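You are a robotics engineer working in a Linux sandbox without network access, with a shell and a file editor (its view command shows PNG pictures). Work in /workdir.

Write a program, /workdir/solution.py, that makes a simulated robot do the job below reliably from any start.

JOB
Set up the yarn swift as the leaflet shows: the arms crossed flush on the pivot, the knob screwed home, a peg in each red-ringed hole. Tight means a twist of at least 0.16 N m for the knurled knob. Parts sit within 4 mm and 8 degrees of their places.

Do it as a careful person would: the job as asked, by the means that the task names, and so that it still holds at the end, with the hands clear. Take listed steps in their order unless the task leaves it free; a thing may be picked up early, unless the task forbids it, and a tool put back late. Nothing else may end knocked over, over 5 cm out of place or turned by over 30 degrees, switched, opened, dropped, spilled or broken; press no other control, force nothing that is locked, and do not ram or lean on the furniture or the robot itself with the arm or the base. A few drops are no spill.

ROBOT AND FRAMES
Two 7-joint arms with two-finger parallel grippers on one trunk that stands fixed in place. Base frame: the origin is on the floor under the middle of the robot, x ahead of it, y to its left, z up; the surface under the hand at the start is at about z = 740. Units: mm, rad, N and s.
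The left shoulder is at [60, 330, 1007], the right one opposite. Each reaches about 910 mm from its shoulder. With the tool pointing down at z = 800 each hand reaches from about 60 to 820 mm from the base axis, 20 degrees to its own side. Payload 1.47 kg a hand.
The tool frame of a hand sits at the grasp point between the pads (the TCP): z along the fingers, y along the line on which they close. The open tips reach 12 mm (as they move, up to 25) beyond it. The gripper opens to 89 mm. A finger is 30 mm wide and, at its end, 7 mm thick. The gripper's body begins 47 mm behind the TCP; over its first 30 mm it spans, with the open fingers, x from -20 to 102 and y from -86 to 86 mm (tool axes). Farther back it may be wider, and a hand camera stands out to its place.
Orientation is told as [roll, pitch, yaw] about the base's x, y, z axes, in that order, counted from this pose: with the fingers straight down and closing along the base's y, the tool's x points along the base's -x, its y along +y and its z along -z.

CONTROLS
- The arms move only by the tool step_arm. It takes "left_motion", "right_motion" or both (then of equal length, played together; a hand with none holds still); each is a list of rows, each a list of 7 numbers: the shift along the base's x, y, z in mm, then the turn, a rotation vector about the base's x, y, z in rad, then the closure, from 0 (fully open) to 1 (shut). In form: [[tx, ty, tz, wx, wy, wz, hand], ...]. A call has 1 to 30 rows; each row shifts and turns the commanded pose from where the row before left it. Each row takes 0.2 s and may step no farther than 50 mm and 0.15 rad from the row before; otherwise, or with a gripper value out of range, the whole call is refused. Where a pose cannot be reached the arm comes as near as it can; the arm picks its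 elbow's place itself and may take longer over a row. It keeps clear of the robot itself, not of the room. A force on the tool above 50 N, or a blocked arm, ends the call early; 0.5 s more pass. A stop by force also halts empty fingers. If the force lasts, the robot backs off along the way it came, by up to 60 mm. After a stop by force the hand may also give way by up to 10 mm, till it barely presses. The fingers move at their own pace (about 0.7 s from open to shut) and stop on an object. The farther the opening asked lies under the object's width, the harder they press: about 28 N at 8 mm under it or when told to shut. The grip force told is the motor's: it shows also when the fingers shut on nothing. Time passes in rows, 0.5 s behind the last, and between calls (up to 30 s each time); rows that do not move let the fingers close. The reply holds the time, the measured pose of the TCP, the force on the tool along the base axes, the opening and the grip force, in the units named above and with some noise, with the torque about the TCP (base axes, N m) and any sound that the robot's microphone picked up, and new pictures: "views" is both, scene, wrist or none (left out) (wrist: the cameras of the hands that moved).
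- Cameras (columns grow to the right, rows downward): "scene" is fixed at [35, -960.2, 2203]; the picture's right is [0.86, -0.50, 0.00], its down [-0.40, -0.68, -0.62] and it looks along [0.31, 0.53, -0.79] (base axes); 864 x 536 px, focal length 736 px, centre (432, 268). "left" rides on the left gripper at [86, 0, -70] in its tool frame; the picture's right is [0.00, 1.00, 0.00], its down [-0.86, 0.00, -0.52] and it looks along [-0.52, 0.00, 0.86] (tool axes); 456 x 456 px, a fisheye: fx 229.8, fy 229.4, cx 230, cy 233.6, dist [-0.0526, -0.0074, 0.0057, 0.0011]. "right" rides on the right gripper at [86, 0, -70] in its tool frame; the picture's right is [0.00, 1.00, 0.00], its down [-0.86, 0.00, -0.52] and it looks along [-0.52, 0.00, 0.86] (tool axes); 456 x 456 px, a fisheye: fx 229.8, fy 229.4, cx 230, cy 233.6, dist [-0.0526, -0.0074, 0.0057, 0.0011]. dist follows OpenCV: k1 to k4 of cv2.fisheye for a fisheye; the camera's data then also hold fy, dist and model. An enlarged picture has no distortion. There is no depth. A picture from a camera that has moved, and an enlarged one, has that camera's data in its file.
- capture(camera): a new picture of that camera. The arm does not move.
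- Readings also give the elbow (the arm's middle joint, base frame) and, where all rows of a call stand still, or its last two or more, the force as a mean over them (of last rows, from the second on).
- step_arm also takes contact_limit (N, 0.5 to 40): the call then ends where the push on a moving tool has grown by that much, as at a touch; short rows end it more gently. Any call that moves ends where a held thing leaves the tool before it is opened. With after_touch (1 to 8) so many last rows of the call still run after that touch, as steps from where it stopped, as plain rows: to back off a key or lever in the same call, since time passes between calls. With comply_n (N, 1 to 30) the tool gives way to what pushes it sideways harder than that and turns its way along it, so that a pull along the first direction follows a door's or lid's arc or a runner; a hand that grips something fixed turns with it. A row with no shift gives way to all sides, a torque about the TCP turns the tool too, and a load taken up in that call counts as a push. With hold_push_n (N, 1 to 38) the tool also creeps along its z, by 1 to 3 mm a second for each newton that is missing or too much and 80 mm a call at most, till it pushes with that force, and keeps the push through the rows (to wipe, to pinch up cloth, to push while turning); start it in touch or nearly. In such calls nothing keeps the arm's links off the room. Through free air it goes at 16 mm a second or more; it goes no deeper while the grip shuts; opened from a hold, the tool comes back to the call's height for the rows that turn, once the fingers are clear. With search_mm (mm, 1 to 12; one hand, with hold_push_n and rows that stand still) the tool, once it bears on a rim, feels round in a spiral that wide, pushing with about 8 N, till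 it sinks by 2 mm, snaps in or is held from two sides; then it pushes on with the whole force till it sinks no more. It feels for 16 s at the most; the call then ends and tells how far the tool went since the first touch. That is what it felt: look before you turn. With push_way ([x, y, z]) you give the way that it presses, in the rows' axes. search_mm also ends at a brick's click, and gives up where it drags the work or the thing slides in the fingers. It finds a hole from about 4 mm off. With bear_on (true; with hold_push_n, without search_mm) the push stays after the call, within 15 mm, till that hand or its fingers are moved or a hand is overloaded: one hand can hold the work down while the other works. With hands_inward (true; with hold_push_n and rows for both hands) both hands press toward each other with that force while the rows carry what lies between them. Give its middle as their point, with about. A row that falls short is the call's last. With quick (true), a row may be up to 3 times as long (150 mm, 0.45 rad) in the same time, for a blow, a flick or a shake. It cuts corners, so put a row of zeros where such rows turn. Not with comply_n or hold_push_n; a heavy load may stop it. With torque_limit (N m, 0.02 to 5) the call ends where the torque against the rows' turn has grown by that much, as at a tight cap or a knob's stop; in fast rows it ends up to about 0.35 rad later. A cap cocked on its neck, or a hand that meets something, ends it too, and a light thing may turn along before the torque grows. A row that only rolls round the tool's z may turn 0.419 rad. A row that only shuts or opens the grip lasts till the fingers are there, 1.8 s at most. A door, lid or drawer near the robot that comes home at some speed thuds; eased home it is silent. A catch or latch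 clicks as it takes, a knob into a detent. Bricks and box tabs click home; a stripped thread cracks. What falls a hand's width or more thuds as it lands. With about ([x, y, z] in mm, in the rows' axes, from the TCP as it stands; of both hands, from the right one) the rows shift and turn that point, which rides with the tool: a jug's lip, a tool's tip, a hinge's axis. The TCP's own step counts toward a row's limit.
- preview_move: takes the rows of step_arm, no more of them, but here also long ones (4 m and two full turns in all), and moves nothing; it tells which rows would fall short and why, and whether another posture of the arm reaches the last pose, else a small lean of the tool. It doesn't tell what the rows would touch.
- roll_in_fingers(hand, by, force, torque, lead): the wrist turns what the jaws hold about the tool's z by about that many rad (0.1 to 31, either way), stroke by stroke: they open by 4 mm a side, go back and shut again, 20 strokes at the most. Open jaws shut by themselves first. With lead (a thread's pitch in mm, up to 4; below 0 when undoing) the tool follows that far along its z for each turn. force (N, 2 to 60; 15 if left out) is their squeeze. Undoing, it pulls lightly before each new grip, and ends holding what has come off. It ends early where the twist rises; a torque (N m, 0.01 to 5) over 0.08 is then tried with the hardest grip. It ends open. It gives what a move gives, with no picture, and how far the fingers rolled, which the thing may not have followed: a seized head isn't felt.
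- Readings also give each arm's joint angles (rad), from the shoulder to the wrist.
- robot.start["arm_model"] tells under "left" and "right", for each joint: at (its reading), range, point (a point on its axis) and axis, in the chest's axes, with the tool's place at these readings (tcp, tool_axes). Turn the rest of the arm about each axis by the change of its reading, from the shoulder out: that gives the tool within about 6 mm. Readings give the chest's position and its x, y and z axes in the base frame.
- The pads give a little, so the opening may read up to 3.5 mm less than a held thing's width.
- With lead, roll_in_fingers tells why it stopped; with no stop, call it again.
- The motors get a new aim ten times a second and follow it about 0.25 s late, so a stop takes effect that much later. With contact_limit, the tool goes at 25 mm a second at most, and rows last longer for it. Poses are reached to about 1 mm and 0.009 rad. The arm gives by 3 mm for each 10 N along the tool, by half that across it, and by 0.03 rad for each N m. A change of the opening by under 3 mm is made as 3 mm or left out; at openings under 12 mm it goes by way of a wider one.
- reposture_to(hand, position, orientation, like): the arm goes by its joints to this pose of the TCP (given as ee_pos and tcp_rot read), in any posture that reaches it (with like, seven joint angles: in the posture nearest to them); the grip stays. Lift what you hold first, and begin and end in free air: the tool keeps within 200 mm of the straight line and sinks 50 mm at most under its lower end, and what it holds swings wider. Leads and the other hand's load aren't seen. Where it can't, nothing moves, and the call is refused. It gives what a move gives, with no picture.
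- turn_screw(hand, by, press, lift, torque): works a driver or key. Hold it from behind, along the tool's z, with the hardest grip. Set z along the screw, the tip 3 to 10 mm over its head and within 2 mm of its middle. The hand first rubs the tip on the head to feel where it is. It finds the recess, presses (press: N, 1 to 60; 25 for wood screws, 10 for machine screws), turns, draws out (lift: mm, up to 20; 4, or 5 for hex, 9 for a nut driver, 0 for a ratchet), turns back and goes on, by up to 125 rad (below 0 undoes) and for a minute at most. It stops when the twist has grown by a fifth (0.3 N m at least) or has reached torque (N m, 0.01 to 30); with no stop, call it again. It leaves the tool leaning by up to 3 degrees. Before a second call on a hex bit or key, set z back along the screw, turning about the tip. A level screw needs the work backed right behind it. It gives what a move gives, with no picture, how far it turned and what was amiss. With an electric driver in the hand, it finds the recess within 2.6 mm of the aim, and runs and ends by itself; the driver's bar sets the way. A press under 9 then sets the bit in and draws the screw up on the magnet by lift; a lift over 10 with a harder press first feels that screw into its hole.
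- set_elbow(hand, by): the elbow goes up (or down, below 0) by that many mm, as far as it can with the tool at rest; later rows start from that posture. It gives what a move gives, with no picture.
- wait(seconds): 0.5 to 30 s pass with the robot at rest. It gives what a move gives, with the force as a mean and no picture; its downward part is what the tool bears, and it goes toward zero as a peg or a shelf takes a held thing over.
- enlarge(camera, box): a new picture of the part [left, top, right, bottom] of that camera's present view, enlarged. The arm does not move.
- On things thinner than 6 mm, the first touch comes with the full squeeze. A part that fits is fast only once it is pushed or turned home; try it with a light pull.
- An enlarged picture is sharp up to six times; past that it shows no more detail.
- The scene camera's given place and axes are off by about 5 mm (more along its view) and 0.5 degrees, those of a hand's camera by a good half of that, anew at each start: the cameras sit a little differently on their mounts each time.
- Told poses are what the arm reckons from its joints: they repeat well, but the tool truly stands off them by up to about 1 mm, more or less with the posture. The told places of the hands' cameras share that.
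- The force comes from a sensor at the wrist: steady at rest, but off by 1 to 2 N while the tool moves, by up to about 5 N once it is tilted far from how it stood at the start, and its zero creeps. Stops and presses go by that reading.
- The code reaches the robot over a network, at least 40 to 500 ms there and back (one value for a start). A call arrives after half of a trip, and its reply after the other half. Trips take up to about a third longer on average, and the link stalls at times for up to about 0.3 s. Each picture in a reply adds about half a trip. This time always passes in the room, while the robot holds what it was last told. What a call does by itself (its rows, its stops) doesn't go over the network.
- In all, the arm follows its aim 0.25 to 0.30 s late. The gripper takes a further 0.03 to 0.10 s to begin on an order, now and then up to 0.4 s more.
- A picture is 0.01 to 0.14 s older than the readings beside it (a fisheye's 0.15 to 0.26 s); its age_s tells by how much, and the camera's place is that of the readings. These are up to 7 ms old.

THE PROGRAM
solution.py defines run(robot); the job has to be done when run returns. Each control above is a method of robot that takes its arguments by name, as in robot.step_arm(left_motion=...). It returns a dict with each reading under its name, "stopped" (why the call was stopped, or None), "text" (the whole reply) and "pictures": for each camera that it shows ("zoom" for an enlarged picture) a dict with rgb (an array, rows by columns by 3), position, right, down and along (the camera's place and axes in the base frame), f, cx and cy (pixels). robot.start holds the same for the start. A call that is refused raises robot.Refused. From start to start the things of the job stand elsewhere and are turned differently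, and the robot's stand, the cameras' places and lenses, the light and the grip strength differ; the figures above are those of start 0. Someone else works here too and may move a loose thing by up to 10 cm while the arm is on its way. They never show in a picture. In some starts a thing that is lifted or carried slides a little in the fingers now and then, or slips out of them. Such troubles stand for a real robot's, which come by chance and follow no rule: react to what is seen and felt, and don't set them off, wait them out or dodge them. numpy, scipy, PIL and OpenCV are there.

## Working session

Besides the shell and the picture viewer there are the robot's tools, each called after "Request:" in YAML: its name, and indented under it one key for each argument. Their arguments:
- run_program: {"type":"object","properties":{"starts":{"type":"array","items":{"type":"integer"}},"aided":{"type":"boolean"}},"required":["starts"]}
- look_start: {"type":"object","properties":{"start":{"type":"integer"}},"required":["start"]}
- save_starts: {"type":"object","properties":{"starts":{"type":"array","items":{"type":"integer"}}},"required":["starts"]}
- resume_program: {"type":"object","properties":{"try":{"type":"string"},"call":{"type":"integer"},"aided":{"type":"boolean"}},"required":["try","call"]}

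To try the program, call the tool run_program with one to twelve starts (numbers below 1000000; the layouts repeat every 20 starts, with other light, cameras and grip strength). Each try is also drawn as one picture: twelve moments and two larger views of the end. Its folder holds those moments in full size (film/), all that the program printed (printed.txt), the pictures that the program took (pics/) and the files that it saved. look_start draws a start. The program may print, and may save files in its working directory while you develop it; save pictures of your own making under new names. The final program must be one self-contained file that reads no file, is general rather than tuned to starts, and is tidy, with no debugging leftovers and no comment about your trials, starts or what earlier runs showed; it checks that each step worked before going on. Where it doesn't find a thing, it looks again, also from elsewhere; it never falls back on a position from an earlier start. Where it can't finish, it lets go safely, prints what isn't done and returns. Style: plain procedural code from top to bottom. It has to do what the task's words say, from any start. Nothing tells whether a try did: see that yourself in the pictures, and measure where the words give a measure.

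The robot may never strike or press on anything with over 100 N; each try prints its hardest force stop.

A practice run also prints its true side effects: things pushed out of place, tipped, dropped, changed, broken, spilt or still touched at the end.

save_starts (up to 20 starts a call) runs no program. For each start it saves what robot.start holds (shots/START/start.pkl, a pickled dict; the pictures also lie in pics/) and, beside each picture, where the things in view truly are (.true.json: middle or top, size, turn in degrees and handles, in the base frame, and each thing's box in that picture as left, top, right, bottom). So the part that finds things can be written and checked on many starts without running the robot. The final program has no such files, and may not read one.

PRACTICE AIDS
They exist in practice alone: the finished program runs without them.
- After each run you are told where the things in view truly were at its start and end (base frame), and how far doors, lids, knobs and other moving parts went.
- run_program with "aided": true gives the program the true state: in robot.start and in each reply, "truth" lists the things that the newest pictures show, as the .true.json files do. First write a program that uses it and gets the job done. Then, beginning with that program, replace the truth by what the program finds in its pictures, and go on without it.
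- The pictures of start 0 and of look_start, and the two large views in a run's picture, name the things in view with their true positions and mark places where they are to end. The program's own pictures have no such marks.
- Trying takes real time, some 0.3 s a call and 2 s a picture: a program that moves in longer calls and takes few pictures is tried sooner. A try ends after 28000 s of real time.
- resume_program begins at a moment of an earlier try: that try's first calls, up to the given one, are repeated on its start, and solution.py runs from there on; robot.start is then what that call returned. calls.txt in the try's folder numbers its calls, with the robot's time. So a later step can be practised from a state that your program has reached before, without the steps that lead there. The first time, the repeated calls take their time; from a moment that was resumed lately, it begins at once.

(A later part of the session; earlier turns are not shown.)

View /workdir/runs/002_start0/pics/001_zoom.png

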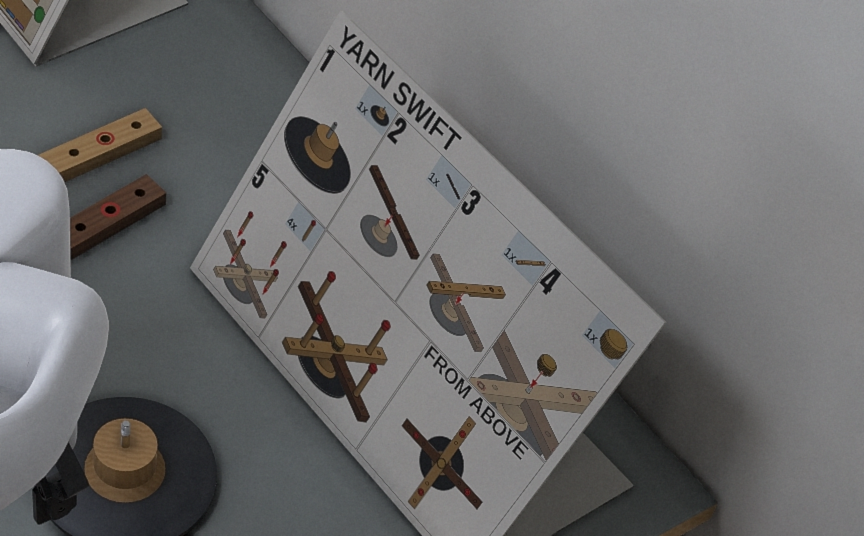

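View /workdir/runs/002_start0/pics/006_zoom.png

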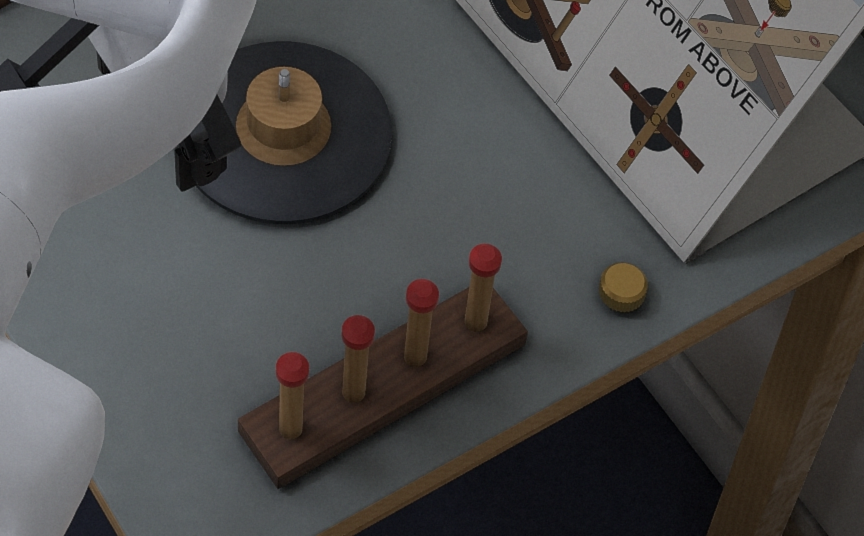

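View /workdir/runs/002_start0/pics/008_zoom.png

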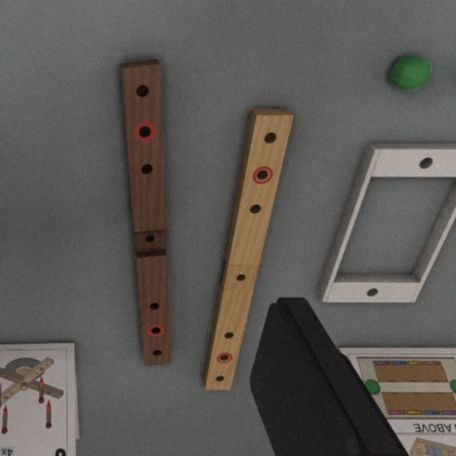

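View /workdir/runs/002_start0/film.png

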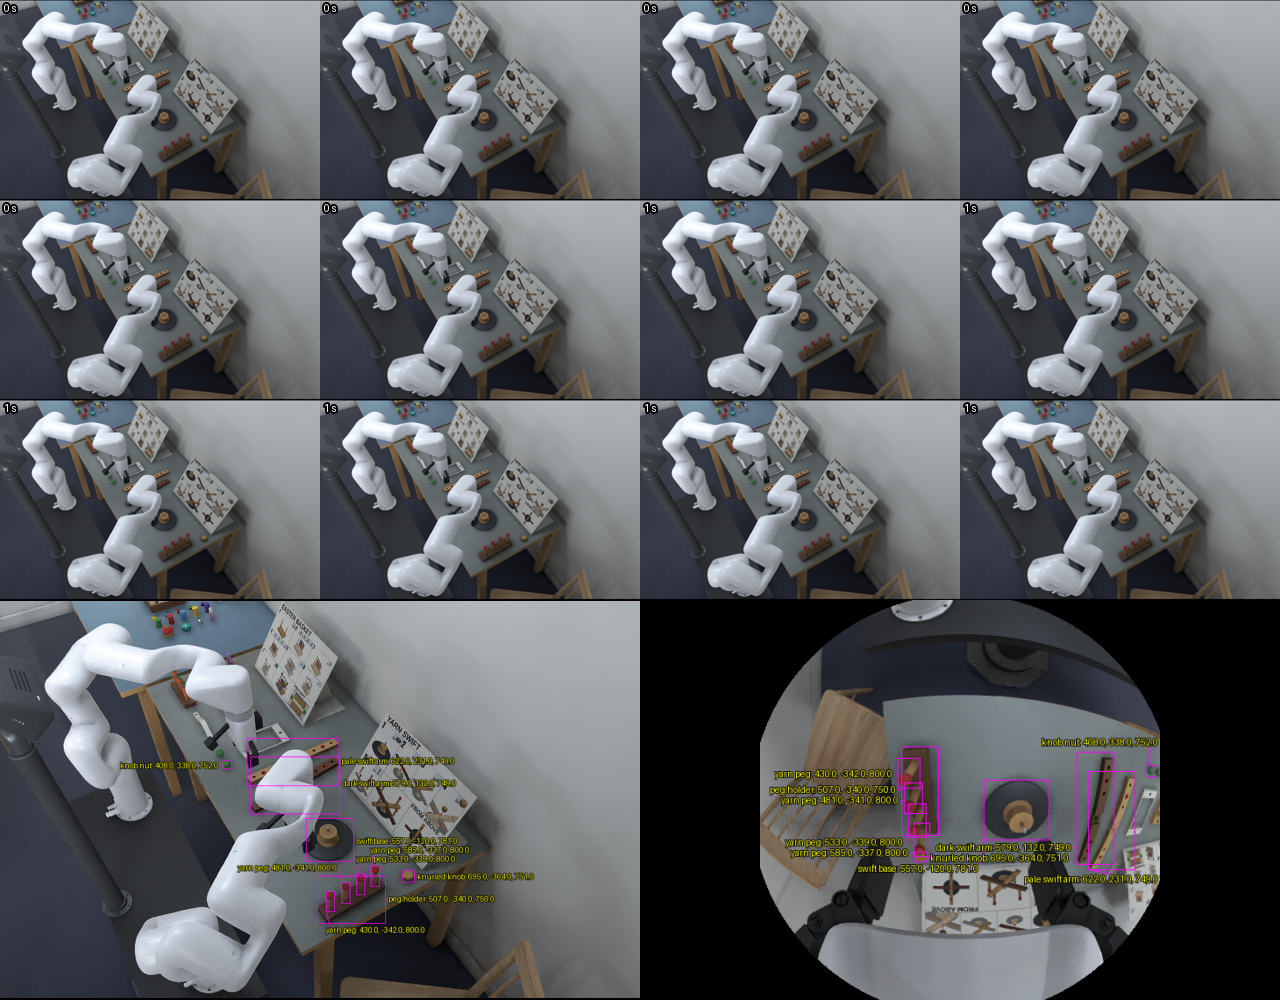

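```bash
cd /workdir && mkdir -p dev && cat > dev/ov.py <<'EOF'
import pickle, json, numpy as np, cv2, glob
from PIL import Image
for i in range(20):
    s = pickle.load(open(f'shots/{i}/start.pkl','rb'))
    th = {}
    for c in ('scene','left','right'):
        for t in json.load(open(f'shots/{i}/pics/000_{c}.true.json'))['things']:
            th[(t['name'],tuple(t['centre']))] = t
    print('==',i, s['left_ee_pos'], s['left_tcp_rot'], s['right_ee_pos'], s['right_tcp_rot'], s['chest position'], s['pictures']['scene']['position'], s['pictures']['scene']['f'])
    for k,t in th.items():
        print('   ',t['name'],t['centre'],t['size'],t['yaw'],t['tilt'],t['foot_top_z'])
for g in range(5):
    ims=[pickle.load(open(f'shots/{i}/start.pkl','rb'))['pictures']['scene']['rgb'] for i in range(g*4,g*4+4)]
    ims=[cv2.resize(m,(864,536)) for m in ims]
    Image.fromarray(np.vstack([np.hstack(ims[:2]),np.hstack(ims[2:])])).save(f'dev/scenes{g}.png')
EOF
python3 dev/ov.py
```

```text
== 0 [387.6, 56.5, 1084.8] [-0.003, -0.002, 0.0] [389.6, -250.4, 1061.4] [-0.004, -0.004, 0.002] [-0.0, -0.0, 1007.0] [  35.  -960.2 2203. ] 736.3
    swift base [557.0, -120.0, 781.0] [164.0, 164.0, 82.0] 3.0 0 [740.0, 822.0]
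    dark swift arm [579.0, 132.0, 749.0] [360.0, 32.0, 18.0] -173.0 0 [740.0, 758.0]
    pale swift arm [622.0, 231.0, 749.0] [360.0, 32.0, 18.0] 1.0 0 [740.0, 758.0]
    yarn peg [430.0, -342.0, 800.0] [22.0, 22.0, 106.0] -88.0 0 [747.0, 853.0]
    yarn peg [481.0, -341.0, 800.0] [22.0, 22.0, 106.0] -88.0 0 [747.0, 853.0]
    yarn peg [533.0, -339.0, 800.0] [22.0, 22.0, 106.0] -88.0 0 [747.0, 853.0]
    yarn peg [585.0, -337.0, 800.0] [22.0, 22.0, 106.0] -88.0 0 [747.0, 853.0]
    knurled knob [695.0, -364.0, 751.0] [34.0, 34.0, 23.0] 166.0 0 [740.0, 763.0]
    peg holder [507.0, -340.0, 750.0] [52.0, 210.0, 20.0] -88.0 0 [740.0, 760.0]
    knob nut [408.0, 338.0, 752.0] [27.0, 27.0, 23.0] -90.0 0 [740.0, 763.0]
== 1 [424.7, 184.4, 1024.8] [0.0, 0.0, 0.0] [427.1, -178.4, 1064.9] [0.0, -0.002, 0.0] [0.1, -0.0, 1006.9] [ 341.7 -930.1 1659.7] 736.3
    swift base [606.0, -17.0, 781.0] [164.0, 164.0, 82.0] 157.0 0 [740.0, 822.0]
    dark swift arm [631.0, 196.0, 749.0] [360.0, 32.0, 18.0] 0.0 0 [740.0, 758.0]
    pale swift arm [699.0, 297.0, 749.0] [360.0, 32.0, 18.0] 6.0 0 [740.0, 758.0]
    yarn peg [471.0, -220.0, 800.0] [22.0, 22.0, 106.0] -91.0 0 [747.0, 853.0]
    yarn peg [523.0, -221.0, 800.0] [22.0, 22.0, 106.0] -91.0 0 [747.0, 853.0]
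    yarn peg [575.0, -221.0, 800.0] [22.0, 22.0, 106.0] -91.0 0 [747.0, 853.0]
    yarn peg [627.0, -222.0, 800.0] [22.0, 22.0, 106.0] -91.0 0 [747.0, 853.0]
    knurled knob [711.0, -271.0, 751.0] [34.0, 34.0, 23.0] 47.0 0 [740.0, 763.0]
    peg holder [549.0, -221.0, 750.0] [52.0, 210.0, 20.0] -91.0 0 [740.0, 760.0]
    knob nut [508.0, 388.0, 752.0] [27.0, 27.0, 23.0] -90.0 0 [740.0, 763.0]
    knob nut [508.0, 450.0, 752.0] [27.0, 27.0, 23.0] -90.0 0 [740.0, 763.0]
    basket hoop [668.0, 430.0, 747.0] [184.0, 103.0, 14.0] 0.0 0 [740.0, 754.0]
== 2 [451.2, 102.1, 999.4] [0.0, 0.0, 0.0] [408.1, -218.8, 1070.8] [0.0, 0.0, -0.002] [-0.0, -0.1, 1007.0] [ 117.4  666.8 1375.7] 665.4
    swift base [461.0, -2.0, 781.0] [164.0, 164.0, 82.0] 8.0 0 [740.0, 822.0]
    dark swift arm [530.0, 259.0, 749.0] [360.0, 32.0, 18.0] -176.0 0 [740.0, 758.0]
    pale swift arm [497.0, 163.0, 749.0] [360.0, 32.0, 18.0] 11.0 0 [740.0, 758.0]
    yarn peg [314.0, -159.0, 800.0] [22.0, 22.0, 106.0] -125.0 0 [747.0, 853.0]
    yarn peg [356.0, -189.0, 800.0] [22.0, 22.0, 106.0] -125.0 0 [747.0, 853.0]
    yarn peg [399.0, -219.0, 800.0] [22.0, 22.0, 106.0] -125.0 0 [747.0, 853.0]
    yarn peg [441.0, -249.0, 800.0] [22.0, 22.0, 106.0] -125.0 0 [747.0, 853.0]
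    knurled knob [645.0, -211.0, 751.0] [34.0, 34.0, 23.0] -24.0 0 [740.0, 763.0]
    peg holder [377.0, -204.0, 750.0] [52.0, 210.0, 20.0] -125.0 0 [740.0, 760.0]
    leaflet [827.0, -12.0, 873.0] [420.0, 193.0, 265.0] -89.0 0 [740.0, 1005.0]
    knob nut [358.0, 438.0, 752.0] [27.0, 27.0, 23.0] -90.0 0 [740.0, 763.0]
== 3 [476.8, 240.9, 1004.7] [0.0, -0.002, 0.0] [437.1, -154.2, 1057.3] [0.001, -0.002, 0.0] [-0.1, 0.0, 1007.0] [  15.2 -300.1 1603.5] 615.6
    swift base [337.0, 72.0, 781.0] [164.0, 164.0, 82.0] 126.0 0 [740.0, 822.0]
    dark swift arm [471.0, 244.0, 749.0] [360.0, 32.0, 18.0] -2.0 0 [740.0, 758.0]
    pale swift arm [473.0, 342.0, 749.0] [360.0, 32.0, 18.0] -9.0 0 [740.0, 758.0]
    yarn peg [343.0, -200.0, 800.0] [22.0, 22.0, 106.0] -79.0 0 [747.0, 853.0]
    yarn peg [394.0, -190.0, 800.0] [22.0, 22.0, 106.0] -79.0 0 [747.0, 853.0]
    yarn peg [445.0, -180.0, 800.0] [22.0, 22.0, 106.0] -79.0 0 [747.0, 853.0]
    yarn peg [497.0, -170.0, 800.0] [22.0, 22.0, 106.0] -79.0 0 [747.0, 853.0]
    knurled knob [583.0, -85.0, 751.0] [34.0, 34.0, 23.0] -77.0 0 [740.0, 763.0]
    peg holder [420.0, -185.0, 750.0] [52.0, 210.0, 20.0] -79.0 0 [740.0, 760.0]
    knob nut [358.0, 438.0, 752.0] [27.0, 27.0, 23.0] -90.0 0 [740.0, 763.0]
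    basket hoop [518.0, 480.0, 747.0] [184.0, 103.0, 14.0] 0.0 0 [740.0, 754.0]
    knob nut [358.0, 500.0, 752.0] [27.0, 27.0, 23.0] -90.0 0 [740.0, 763.0]
    leaflet [747.0, -21.0, 873.0] [420.0, 193.0, 265.0] -87.0 0 [740.0, 1005.0]
== 4 [390.6, 31.3, 1068.5] [0.0, 0.0, 0.0] [407.2, -433.3, 1030.7] [0.0, 0.0, 0.0] [-0.2, -0.1, 1007.0] [ 301.6  -47.3 1815.4] 736.3
    swift base [475.0, -150.0, 781.0] [164.0, 164.0, 82.0] -53.0 0 [740.0, 822.0]
    dark swift arm [505.0, 112.0, 749.0] [360.0, 32.0, 18.0] 4.0 0 [740.0, 758.0]
    pale swift arm [561.0, 213.0, 749.0] [360.0, 32.0, 18.0] -4.0 0 [740.0, 758.0]
    yarn peg [316.0, -363.0, 800.0] [22.0, 22.0, 106.0] -91.0 0 [747.0, 853.0]
    yarn peg [368.0, -364.0, 800.0] [22.0, 22.0, 106.0] -91.0 0 [747.0, 853.0]
    yarn peg [420.0, -364.0, 800.0] [22.0, 22.0, 106.0] -91.0 0 [747.0, 853.0]
    yarn peg [472.0, -365.0, 800.0] [22.0, 22.0, 106.0] -91.0 0 [747.0, 853.0]
    knurled knob [562.0, -321.0, 751.0] [34.0, 34.0, 23.0] 92.0 0 [740.0, 763.0]
    peg holder [394.0, -364.0, 750.0] [52.0, 210.0, 20.0] -91.0 0 [740.0, 760.0]
    knob nut [358.0, 338.0, 752.0] [27.0, 27.0, 23.0] -90.0 0 [740.0, 763.0]
== 5 [362.5, 149.3, 1088.8] [0.0, 0.0, 0.0] [433.4, -162.4, 1069.3] [-0.002, 0.0, -0.002] [-0.1, -0.0, 1007.0] [ 343.2  718.4 1482.4] 534.9
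    swift base [638.0, 85.0, 781.0] [164.0, 164.0, 82.0] 37.0 0 [740.0, 822.0]
    dark swift arm [530.0, 289.0, 749.0] [360.0, 32.0, 18.0] -5.0 0 [740.0, 758.0]
    pale swift arm [589.0, 392.0, 749.0] [360.0, 32.0, 18.0] 0.0 0 [740.0, 758.0]
    yarn peg [465.0, -207.0, 800.0] [22.0, 22.0, 106.0] -83.0 0 [747.0, 853.0]
    yarn peg [517.0, -201.0, 800.0] [22.0, 22.0, 106.0] -83.0 0 [747.0, 853.0]
    yarn peg [568.0, -194.0, 800.0] [22.0, 22.0, 106.0] -83.0 0 [747.0, 853.0]
    yarn peg [620.0, -188.0, 800.0] [22.0, 22.0, 106.0] -83.0 0 [747.0, 853.0]
    knurled knob [376.0, -98.0, 751.0] [34.0, 34.0, 23.0] -51.0 0 [740.0, 763.0]
    peg holder [543.0, -198.0, 750.0] [52.0, 210.0, 20.0] -83.0 0 [740.0, 760.0]
== 6 [392.1, 246.0, 1094.1] [0.0, 0.0, 0.002] [468.1, -646.0, 1047.6] [0.0, 0.0, 0.0] [-0.1, -0.0, 1007.1] [ 291.9  690.7 1484.2] 612.0
    swift base [596.0, 72.0, 781.0] [164.0, 164.0, 82.0] 162.0 0 [740.0, 822.0]
    dark swift arm [655.0, 244.0, 749.0] [360.0, 32.0, 18.0] -8.0 0 [740.0, 758.0]
    pale swift arm [740.0, 385.0, 749.0] [360.0, 32.0, 18.0] 174.0 0 [740.0, 758.0]
    yarn peg [499.0, -137.0, 800.0] [22.0, 22.0, 106.0] -81.0 0 [747.0, 853.0]
    yarn peg [550.0, -129.0, 800.0] [22.0, 22.0, 106.0] -81.0 0 [747.0, 853.0]
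    yarn peg [602.0, -121.0, 800.0] [22.0, 22.0, 106.0] -81.0 0 [747.0, 853.0]
    yarn peg [653.0, -113.0, 800.0] [22.0, 22.0, 106.0] -81.0 0 [747.0, 853.0]
    knurled knob [758.0, -197.0, 751.0] [34.0, 34.0, 23.0] 5.0 0 [740.0, 763.0]
    knob nut [508.0, 488.0, 752.0] [27.0, 27.0, 23.0] -90.0 0 [740.0, 763.0]
== 7 [441.4, 137.9, 1028.5] [0.0, 0.0, -0.002] [485.7, -375.1, 1008.5] [0.0, 0.0, 0.0] [0.2, -0.1, 1006.9] [ 348.2 -239.7 1718.7] 592.6
    swift base [646.0, -89.0, 781.0] [164.0, 164.0, 82.0] -30.0 0 [740.0, 822.0]
    dark swift arm [572.0, 132.0, 749.0] [360.0, 32.0, 18.0] 1.0 0 [740.0, 758.0]
    pale swift arm [553.0, 211.0, 749.0] [360.0, 32.0, 18.0] 4.0 0 [740.0, 758.0]
    yarn peg [464.0, -274.0, 800.0] [22.0, 22.0, 106.0] -102.0 0 [747.0, 853.0]
    yarn peg [515.0, -285.0, 800.0] [22.0, 22.0, 106.0] -102.0 0 [747.0, 853.0]
    yarn peg [566.0, -296.0, 800.0] [22.0, 22.0, 106.0] -102.0 0 [747.0, 853.0]
    yarn peg [616.0, -307.0, 800.0] [22.0, 22.0, 106.0] -102.0 0 [747.0, 853.0]
    knurled knob [699.0, -280.0, 751.0] [34.0, 34.0, 23.0] 80.0 0 [740.0, 763.0]
    peg holder [540.0, -291.0, 750.0] [52.0, 210.0, 20.0] -102.0 0 [740.0, 760.0]
    knob nut [458.0, 338.0, 752.0] [27.0, 27.0, 23.0] -90.0 0 [740.0, 763.0]
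    knob nut [458.0, 400.0, 752.0] [27.0, 27.0, 23.0] -90.0 0 [740.0, 763.0]
    basket hoop [618.0, 380.0, 747.0] [184.0, 103.0, 14.0] 0.0 0 [740.0, 754.0]
== 8 [444.3, 128.0, 1000.7] [0.0, 0.002, 0.0] [394.8, -242.0, 1042.8] [-0.002, 0.0, -0.004] [-0.0, -0.1, 1007.1] [ 282.4 -715.8 1385.6] 736.3
    swift base [449.0, -82.0, 781.0] [164.0, 164.0, 82.0] -59.0 0 [740.0, 822.0]
    dark swift arm [462.0, 193.0, 749.0] [360.0, 32.0, 18.0] 1.0 0 [740.0, 758.0]
    pale swift arm [521.0, 281.0, 749.0] [360.0, 32.0, 18.0] 6.0 0 [740.0, 758.0]
    yarn peg [359.0, -309.0, 800.0] [22.0, 22.0, 106.0] -81.0 0 [747.0, 853.0]
    yarn peg [411.0, -301.0, 800.0] [22.0, 22.0, 106.0] -81.0 0 [747.0, 853.0]
    yarn peg [462.0, -293.0, 800.0] [22.0, 22.0, 106.0] -81.0 0 [747.0, 853.0]
    yarn peg [513.0, -285.0, 800.0] [22.0, 22.0, 106.0] -81.0 0 [747.0, 853.0]
    knurled knob [604.0, -105.0, 751.0] [34.0, 34.0, 23.0] -163.0 0 [740.0, 763.0]
    peg holder [436.0, -297.0, 750.0] [52.0, 210.0, 20.0] -81.0 0 [740.0, 760.0]
    knob nut [358.0, 388.0, 752.0] [27.0, 27.0, 23.0] -90.0 0 [740.0, 763.0]
    basket hoop [518.0, 430.0, 747.0] [184.0, 103.0, 14.0] 0.0 0 [740.0, 754.0]
    knob nut [358.0, 450.0, 752.0] [27.0, 27.0, 23.0] -90.0 0 [740.0, 763.0]
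    leaflet [809.0, -79.0, 873.0] [420.0, 193.0, 265.0] -92.0 0 [740.0, 1005.0]
== 9 [441.1, 139.9, 1039.7] [0.0, 0.0, 0.0] [409.2, -216.5, 1078.0] [0.0, 0.0, 0.0] [0.0, 0.0, 1007.1] [ 244.7  197.9 1735.6] 647.4
    swift base [541.0, -70.0, 781.0] [164.0, 164.0, 82.0] -153.0 0 [740.0, 822.0]
    dark swift arm [480.0, 116.0, 749.0] [360.0, 32.0, 18.0] -5.0 0 [740.0, 758.0]
    pale swift arm [644.0, 290.0, 749.0] [360.0, 32.0, 18.0] 1.0 0 [740.0, 758.0]
    yarn peg [429.0, -281.0, 800.0] [22.0, 22.0, 106.0] -81.0 0 [747.0, 853.0]
    yarn peg [480.0, -273.0, 800.0] [22.0, 22.0, 106.0] -81.0 0 [747.0, 853.0]
    yarn peg [532.0, -265.0, 800.0] [22.0, 22.0, 106.0] -81.0 0 [747.0, 853.0]
    yarn peg [583.0, -258.0, 800.0] [22.0, 22.0, 106.0] -81.0 0 [747.0, 853.0]
    knurled knob [348.0, -174.0, 751.0] [34.0, 34.0, 23.0] 86.0 0 [740.0, 763.0]
    peg holder [506.0, -269.0, 750.0] [52.0, 210.0, 20.0] -81.0 0 [740.0, 760.0]
    knob nut [358.0, 388.0, 752.0] [27.0, 27.0, 23.0] -90.0 0 [740.0, 763.0]
    basket hoop [518.0, 430.0, 747.0] [184.0, 103.0, 14.0] 0.0 0 [740.0, 754.0]
    knob nut [358.0, 450.0, 752.0] [27.0, 27.0, 23.0] -90.0 0 [740.0, 763.0]
== 10 [423.0, 188.6, 1080.7] [-0.002, -0.002, 0.0] [449.1, -668.2, 1024.1] [0.002, 0.002, 0.0] [-0.1, 0.1, 1007.0] [ 162.4 -663.6 1714.2] 736.3
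    swift base [595.0, 38.0, 781.0] [164.0, 164.0, 82.0] -128.0 0 [740.0, 822.0]
    dark swift arm [592.0, 251.0, 749.0] [360.0, 32.0, 18.0] -3.0 0 [740.0, 758.0]
    pale swift arm [567.0, 337.0, 749.0] [360.0, 32.0, 18.0] -171.0 0 [740.0, 758.0]
    yarn peg [515.0, -154.0, 800.0] [22.0, 22.0, 106.0] -91.0 0 [747.0, 853.0]
    yarn peg [567.0, -154.0, 800.0] [22.0, 22.0, 106.0] -91.0 0 [747.0, 853.0]
    yarn peg [619.0, -155.0, 800.0] [22.0, 22.0, 106.0] -91.0 0 [747.0, 853.0]
    yarn peg [671.0, -155.0, 800.0] [22.0, 22.0, 106.0] -91.0 0 [747.0, 853.0]
    knurled knob [750.0, -189.0, 751.0] [34.0, 34.0, 23.0] -126.0 0 [740.0, 763.0]
    knob nut [458.0, 438.0, 752.0] [27.0, 27.0, 23.0] -90.0 0 [740.0, 763.0]
== 11 [383.6, 259.6, 1071.4] [0.0, 0.0, 0.0] [370.4, -127.0, 1092.9] [0.002, 0.0, -0.002] [0.0, 0.2, 1007.1] [ 288.6 -422.8 1481.3] 662.7
    swift base [578.0, 55.0, 781.0] [164.0, 164.0, 82.0] 64.0 0 [740.0, 822.0]
    dark swift arm [514.0, 208.0, 749.0] [360.0, 32.0, 18.0] -4.0 0 [740.0, 758.0]
    pale swift arm [670.0, 379.0, 749.0] [360.0, 32.0, 18.0] 162.0 0 [740.0, 758.0]
    yarn peg [483.0, -97.0, 800.0] [22.0, 22.0, 106.0] -90.0 0 [747.0, 853.0]
    yarn peg [535.0, -97.0, 800.0] [22.0, 22.0, 106.0] -90.0 0 [747.0, 853.0]
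    yarn peg [587.0, -97.0, 800.0] [22.0, 22.0, 106.0] -90.0 0 [747.0, 853.0]
    yarn peg [639.0, -97.0, 800.0] [22.0, 22.0, 106.0] -90.0 0 [747.0, 853.0]
    knurled knob [656.0, -171.0, 751.0] [34.0, 34.0, 23.0] -16.0 0 [740.0, 763.0]
    peg holder [561.0, -97.0, 750.0] [52.0, 210.0, 20.0] -90.0 0 [740.0, 760.0]
    knob nut [408.0, 488.0, 752.0] [27.0, 27.0, 23.0] -90.0 0 [740.0, 763.0]
    knob nut [408.0, 550.0, 752.0] [27.0, 27.0, 23.0] -90.0 0 [740.0, 763.0]
== 12 [330.7, 460.9, 997.5] [0.0, 0.0, 0.002] [457.6, 68.5, 1032.8] [0.0, 0.0, 0.002] [-0.1, 0.1, 1007.1] [ 834.4 -148.3 1399.2] 736.3
    swift base [548.0, 367.0, 781.0] [164.0, 164.0, 82.0] -159.0 0 [740.0, 822.0]
    dark swift arm [301.0, 635.0, 749.0] [360.0, 32.0, 18.0] -144.0 0 [740.0, 758.0]
    pale swift arm [447.0, 550.0, 749.0] [360.0, 32.0, 18.0] 39.0 0 [740.0, 758.0]
    yarn peg [614.0, 215.0, 800.0] [22.0, 22.0, 106.0] -48.0 0 [747.0, 853.0]
    yarn peg [653.0, 250.0, 800.0] [22.0, 22.0, 106.0] -48.0 0 [747.0, 853.0]
    yarn peg [691.0, 285.0, 800.0] [22.0, 22.0, 106.0] -48.0 0 [747.0, 853.0]
    yarn peg [730.0, 319.0, 800.0] [22.0, 22.0, 106.0] -48.0 0 [747.0, 853.0]
    knurled knob [630.0, 504.0, 751.0] [34.0, 34.0, 23.0] 40.0 0 [740.0, 763.0]
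    knob nut [120.0, 669.0, 752.0] [27.0, 27.0, 23.0] -45.0 0 [740.0, 763.0]
    peg holder [672.0, 267.0, 750.0] [52.0, 210.0, 20.0] -48.0 0 [740.0, 760.0]
    knob nut [76.0, 713.0, 752.0] [27.0, 27.0, 23.0] -45.0 0 [740.0, 763.0]
    basket hoop [203.0, 812.0, 747.0] [184.0, 103.0, 14.0] 45.0 0 [740.0, 754.0]
== 13 [443.5, 131.4, 1002.4] [0.0, 0.0, -0.002] [549.8, -311.0, 1012.7] [0.0, -0.002, 0.0] [0.0, -0.1, 1007.1] [-124.5  910.3 2124.8] 736.3
    swift base [546.0, 6.0, 781.0] [164.0, 164.0, 82.0] 177.0 0 [740.0, 822.0]
    dark swift arm [553.0, 141.0, 749.0] [360.0, 32.0, 18.0] 0.0 0 [740.0, 758.0]
    pale swift arm [617.0, 266.0, 749.0] [360.0, 32.0, 18.0] -4.0 0 [740.0, 758.0]
    yarn peg [391.0, -311.0, 800.0] [22.0, 22.0, 106.0] -92.0 0 [747.0, 853.0]
    yarn peg [443.0, -312.0, 800.0] [22.0, 22.0, 106.0] -92.0 0 [747.0, 853.0]
    yarn peg [495.0, -314.0, 800.0] [22.0, 22.0, 106.0] -92.0 0 [747.0, 853.0]
    yarn peg [547.0, -315.0, 800.0] [22.0, 22.0, 106.0] -92.0 0 [747.0, 853.0]
    knurled knob [418.0, -200.0, 751.0] [34.0, 34.0, 23.0] -41.0 0 [740.0, 763.0]
    peg holder [469.0, -313.0, 750.0] [52.0, 210.0, 20.0] -92.0 0 [740.0, 760.0]
    knob nut [408.0, 388.0, 752.0] [27.0, 27.0, 23.0] -90.0 0 [740.0, 763.0]
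    knob nut [408.0, 450.0, 752.0] [27.0, 27.0, 23.0] -90.0 0 [740.0, 763.0]
    basket hoop [568.0, 430.0, 747.0] [184.0, 103.0, 14.0] 0.0 0 [740.0, 754.0]
== 14 [462.7, 9.5, 1082.0] [0.0, 0.0, 0.0] [458.7, -439.7, 998.1] [0.002, 0.0, -0.002] [0.0, -0.0, 1007.0] [ 189.2  817.9 1553.8] 736.3
    swift base [641.0, -174.0, 781.0] [164.0, 164.0, 82.0] 118.0 0 [740.0, 822.0]
    dark swift arm [583.0, 0.0, 749.0] [360.0, 32.0, 18.0] -9.0 0 [740.0, 758.0]
    pale swift arm [557.0, 148.0, 749.0] [360.0, 32.0, 18.0] -1.0 0 [740.0, 758.0]
    yarn peg [563.0, -397.0, 800.0] [22.0, 22.0, 106.0] -74.0 0 [747.0, 853.0]
    yarn peg [613.0, -383.0, 800.0] [22.0, 22.0, 106.0] -74.0 0 [747.0, 853.0]
    yarn peg [663.0, -369.0, 800.0] [22.0, 22.0, 106.0] -74.0 0 [747.0, 853.0]
    yarn peg [713.0, -354.0, 800.0] [22.0, 22.0, 106.0] -74.0 0 [747.0, 853.0]
    knurled knob [780.0, -394.0, 751.0] [34.0, 34.0, 23.0] 0.0 0 [740.0, 763.0]
    peg holder [638.0, -376.0, 750.0] [52.0, 210.0, 20.0] -74.0 0 [740.0, 760.0]
    knob nut [458.0, 288.0, 752.0] [27.0, 27.0, 23.0] -90.0 0 [740.0, 763.0]
== 15 [381.8, 87.3, 1076.7] [0.002, 0.0, 0.0] [416.5, -202.9, 1055.9] [-0.002, -0.001, -0.004] [-0.0, 0.0, 1007.1] [ 382.5  609.  1491.5] 571.8
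    swift base [555.0, -22.0, 781.0] [164.0, 164.0, 82.0] -169.0 0 [740.0, 822.0]
    dark swift arm [614.0, 136.0, 749.0] [360.0, 32.0, 18.0] -4.0 0 [740.0, 758.0]
    pale swift arm [787.0, 261.0, 749.0] [360.0, 32.0, 18.0] -14.0 0 [740.0, 758.0]
    yarn peg [513.0, -313.0, 800.0] [22.0, 22.0, 106.0] -82.0 0 [747.0, 853.0]
    yarn peg [564.0, -306.0, 800.0] [22.0, 22.0, 106.0] -82.0 0 [747.0, 853.0]
    yarn peg [616.0, -298.0, 800.0] [22.0, 22.0, 106.0] -82.0 0 [747.0, 853.0]
    yarn peg [667.0, -291.0, 800.0] [22.0, 22.0, 106.0] -82.0 0 [747.0, 853.0]
    knurled knob [729.0, -134.0, 751.0] [34.0, 34.0, 23.0] -63.0 0 [740.0, 763.0]
    peg holder [590.0, -302.0, 750.0] [52.0, 210.0, 20.0] -82.0 0 [740.0, 760.0]
== 16 [384.5, 74.4, 1078.0] [0.0, 0.002, 0.0] [391.6, -246.7, 1087.3] [0.002, 0.0, 0.0] [-0.0, 0.1, 1007.0] [-165.  1607.7 2101.7] 736.3
    swift base [605.0, -118.0, 781.0] [164.0, 164.0, 82.0] -89.0 0 [740.0, 822.0]
    dark swift arm [558.0, 159.0, 749.0] [360.0, 32.0, 18.0] 1.0 0 [740.0, 758.0]
    pale swift arm [625.0, 267.0, 749.0] [360.0, 32.0, 18.0] -176.0 0 [740.0, 758.0]
    yarn peg [428.0, -261.0, 800.0] [22.0, 22.0, 106.0] -106.0 0 [747.0, 853.0]
    yarn peg [478.0, -275.0, 800.0] [22.0, 22.0, 106.0] -106.0 0 [747.0, 853.0]
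    yarn peg [528.0, -289.0, 800.0] [22.0, 22.0, 106.0] -106.0 0 [747.0, 853.0]
    yarn peg [578.0, -303.0, 800.0] [22.0, 22.0, 106.0] -106.0 0 [747.0, 853.0]
    knurled knob [705.0, -271.0, 751.0] [34.0, 34.0, 23.0] 21.0 0 [740.0, 763.0]
    peg holder [503.0, -282.0, 750.0] [52.0, 210.0, 20.0] -106.0 0 [740.0, 760.0]
== 17 [460.8, 44.3, 1002.2] [0.0, 0.0, 0.0] [482.8, -453.6, 997.0] [0.0, 0.0, 0.0] [-0.1, -0.1, 1006.9] [ 219.4   86.8 1721.5] 580.7
    swift base [461.0, -203.0, 781.0] [164.0, 164.0, 82.0] -89.0 0 [740.0, 822.0]
    dark swift arm [474.0, 60.0, 749.0] [360.0, 32.0, 18.0] -1.0 0 [740.0, 758.0]
    pale swift arm [485.0, 178.0, 749.0] [360.0, 32.0, 18.0] 179.0 0 [740.0, 758.0]
    yarn peg [353.0, -340.0, 800.0] [22.0, 22.0, 106.0] -87.0 0 [747.0, 853.0]
    yarn peg [405.0, -337.0, 800.0] [22.0, 22.0, 106.0] -87.0 0 [747.0, 853.0]
    yarn peg [457.0, -335.0, 800.0] [22.0, 22.0, 106.0] -87.0 0 [747.0, 853.0]
    yarn peg [509.0, -332.0, 800.0] [22.0, 22.0, 106.0] -87.0 0 [747.0, 853.0]
    knurled knob [590.0, -151.0, 751.0] [34.0, 34.0, 23.0] -12.0 0 [740.0, 763.0]
    peg holder [431.0, -336.0, 750.0] [52.0, 210.0, 20.0] -87.0 0 [740.0, 760.0]
    knob nut [358.0, 288.0, 752.0] [27.0, 27.0, 23.0] -90.0 0 [740.0, 763.0]
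    basket hoop [518.0, 330.0, 747.0] [184.0, 103.0, 14.0] 0.0 0 [740.0, 754.0]
    leaflet [802.0, -41.0, 873.0] [420.0, 193.0, 265.0] -85.0 0 [740.0, 1005.0]
    knob nut [358.0, 350.0, 752.0] [27.0, 27.0, 23.0] -90.0 0 [740.0, 763.0]
== 18 [389.6, 37.8, 1094.6] [-0.002, -0.002, -0.002] [479.7, -278.1, 998.3] [0.0, 0.0, -0.002] [-0.0, 0.1, 1007.1] [ 439.2  685.5 1453.2] 551.7
    swift base [721.0, -114.0, 781.0] [164.0, 164.0, 82.0] 9.0 0 [740.0, 822.0]
    dark swift arm [621.0, 134.0, 749.0] [360.0, 32.0, 18.0] -179.0 0 [740.0, 758.0]
    pale swift arm [650.0, 245.0, 749.0] [360.0, 32.0, 18.0] -165.0 0 [740.0, 758.0]
    yarn peg [491.0, -364.0, 800.0] [22.0, 22.0, 106.0] -90.0 0 [747.0, 853.0]
    yarn peg [543.0, -363.0, 800.0] [22.0, 22.0, 106.0] -90.0 0 [747.0, 853.0]
    yarn peg [595.0, -363.0, 800.0] [22.0, 22.0, 106.0] -90.0 0 [747.0, 853.0]
    yarn peg [647.0, -363.0, 800.0] [22.0, 22.0, 106.0] -90.0 0 [747.0, 853.0]
    knurled knob [496.0, -292.0, 751.0] [34.0, 34.0, 23.0] -125.0 0 [740.0, 763.0]
    peg holder [569.0, -363.0, 750.0] [52.0, 210.0, 20.0] -90.0 0 [740.0, 760.0]
== 19 [487.0, 115.4, 1022.4] [0.0, 0.0, -0.002] [433.2, -301.4, 1049.4] [0.0, 0.0, -0.002] [-0.1, 0.1, 1007.0] [ 255.6 -772.5 1857.9] 736.3
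    swift base [714.0, -182.0, 781.0] [164.0, 164.0, 82.0] 112.0 0 [740.0, 822.0]
    dark swift arm [633.0, 135.0, 749.0] [360.0, 32.0, 18.0] 2.0 0 [740.0, 758.0]
    pale swift arm [650.0, 224.0, 749.0] [360.0, 32.0, 18.0] -4.0 0 [740.0, 758.0]
    yarn peg [497.0, -355.0, 800.0] [22.0, 22.0, 106.0] -93.0 0 [747.0, 853.0]
    yarn peg [549.0, -358.0, 800.0] [22.0, 22.0, 106.0] -93.0 0 [747.0, 853.0]
    yarn peg [601.0, -360.0, 800.0] [22.0, 22.0, 106.0] -93.0 0 [747.0, 853.0]
    yarn peg [653.0, -363.0, 800.0] [22.0, 22.0, 106.0] -93.0 0 [747.0, 853.0]
    knurled knob [804.0, -333.0, 751.0] [34.0, 34.0, 23.0] -118.0 0 [740.0, 763.0]
    peg holder [575.0, -359.0, 750.0] [52.0, 210.0, 20.0] -93.0 0 [740.0, 760.0]
    knob nut [508.0, 338.0, 752.0] [27.0, 27.0, 23.0] -90.0 0 [740.0, 763.0]
    knob nut [508.0, 400.0, 752.0] [27.0, 27.0, 23.0] -90.0 0 [740.0, 763.0]
    basket hoop [668.0, 380.0, 747.0] [184.0, 103.0, 14.0] 0.0 0 [740.0, 754.0]
```

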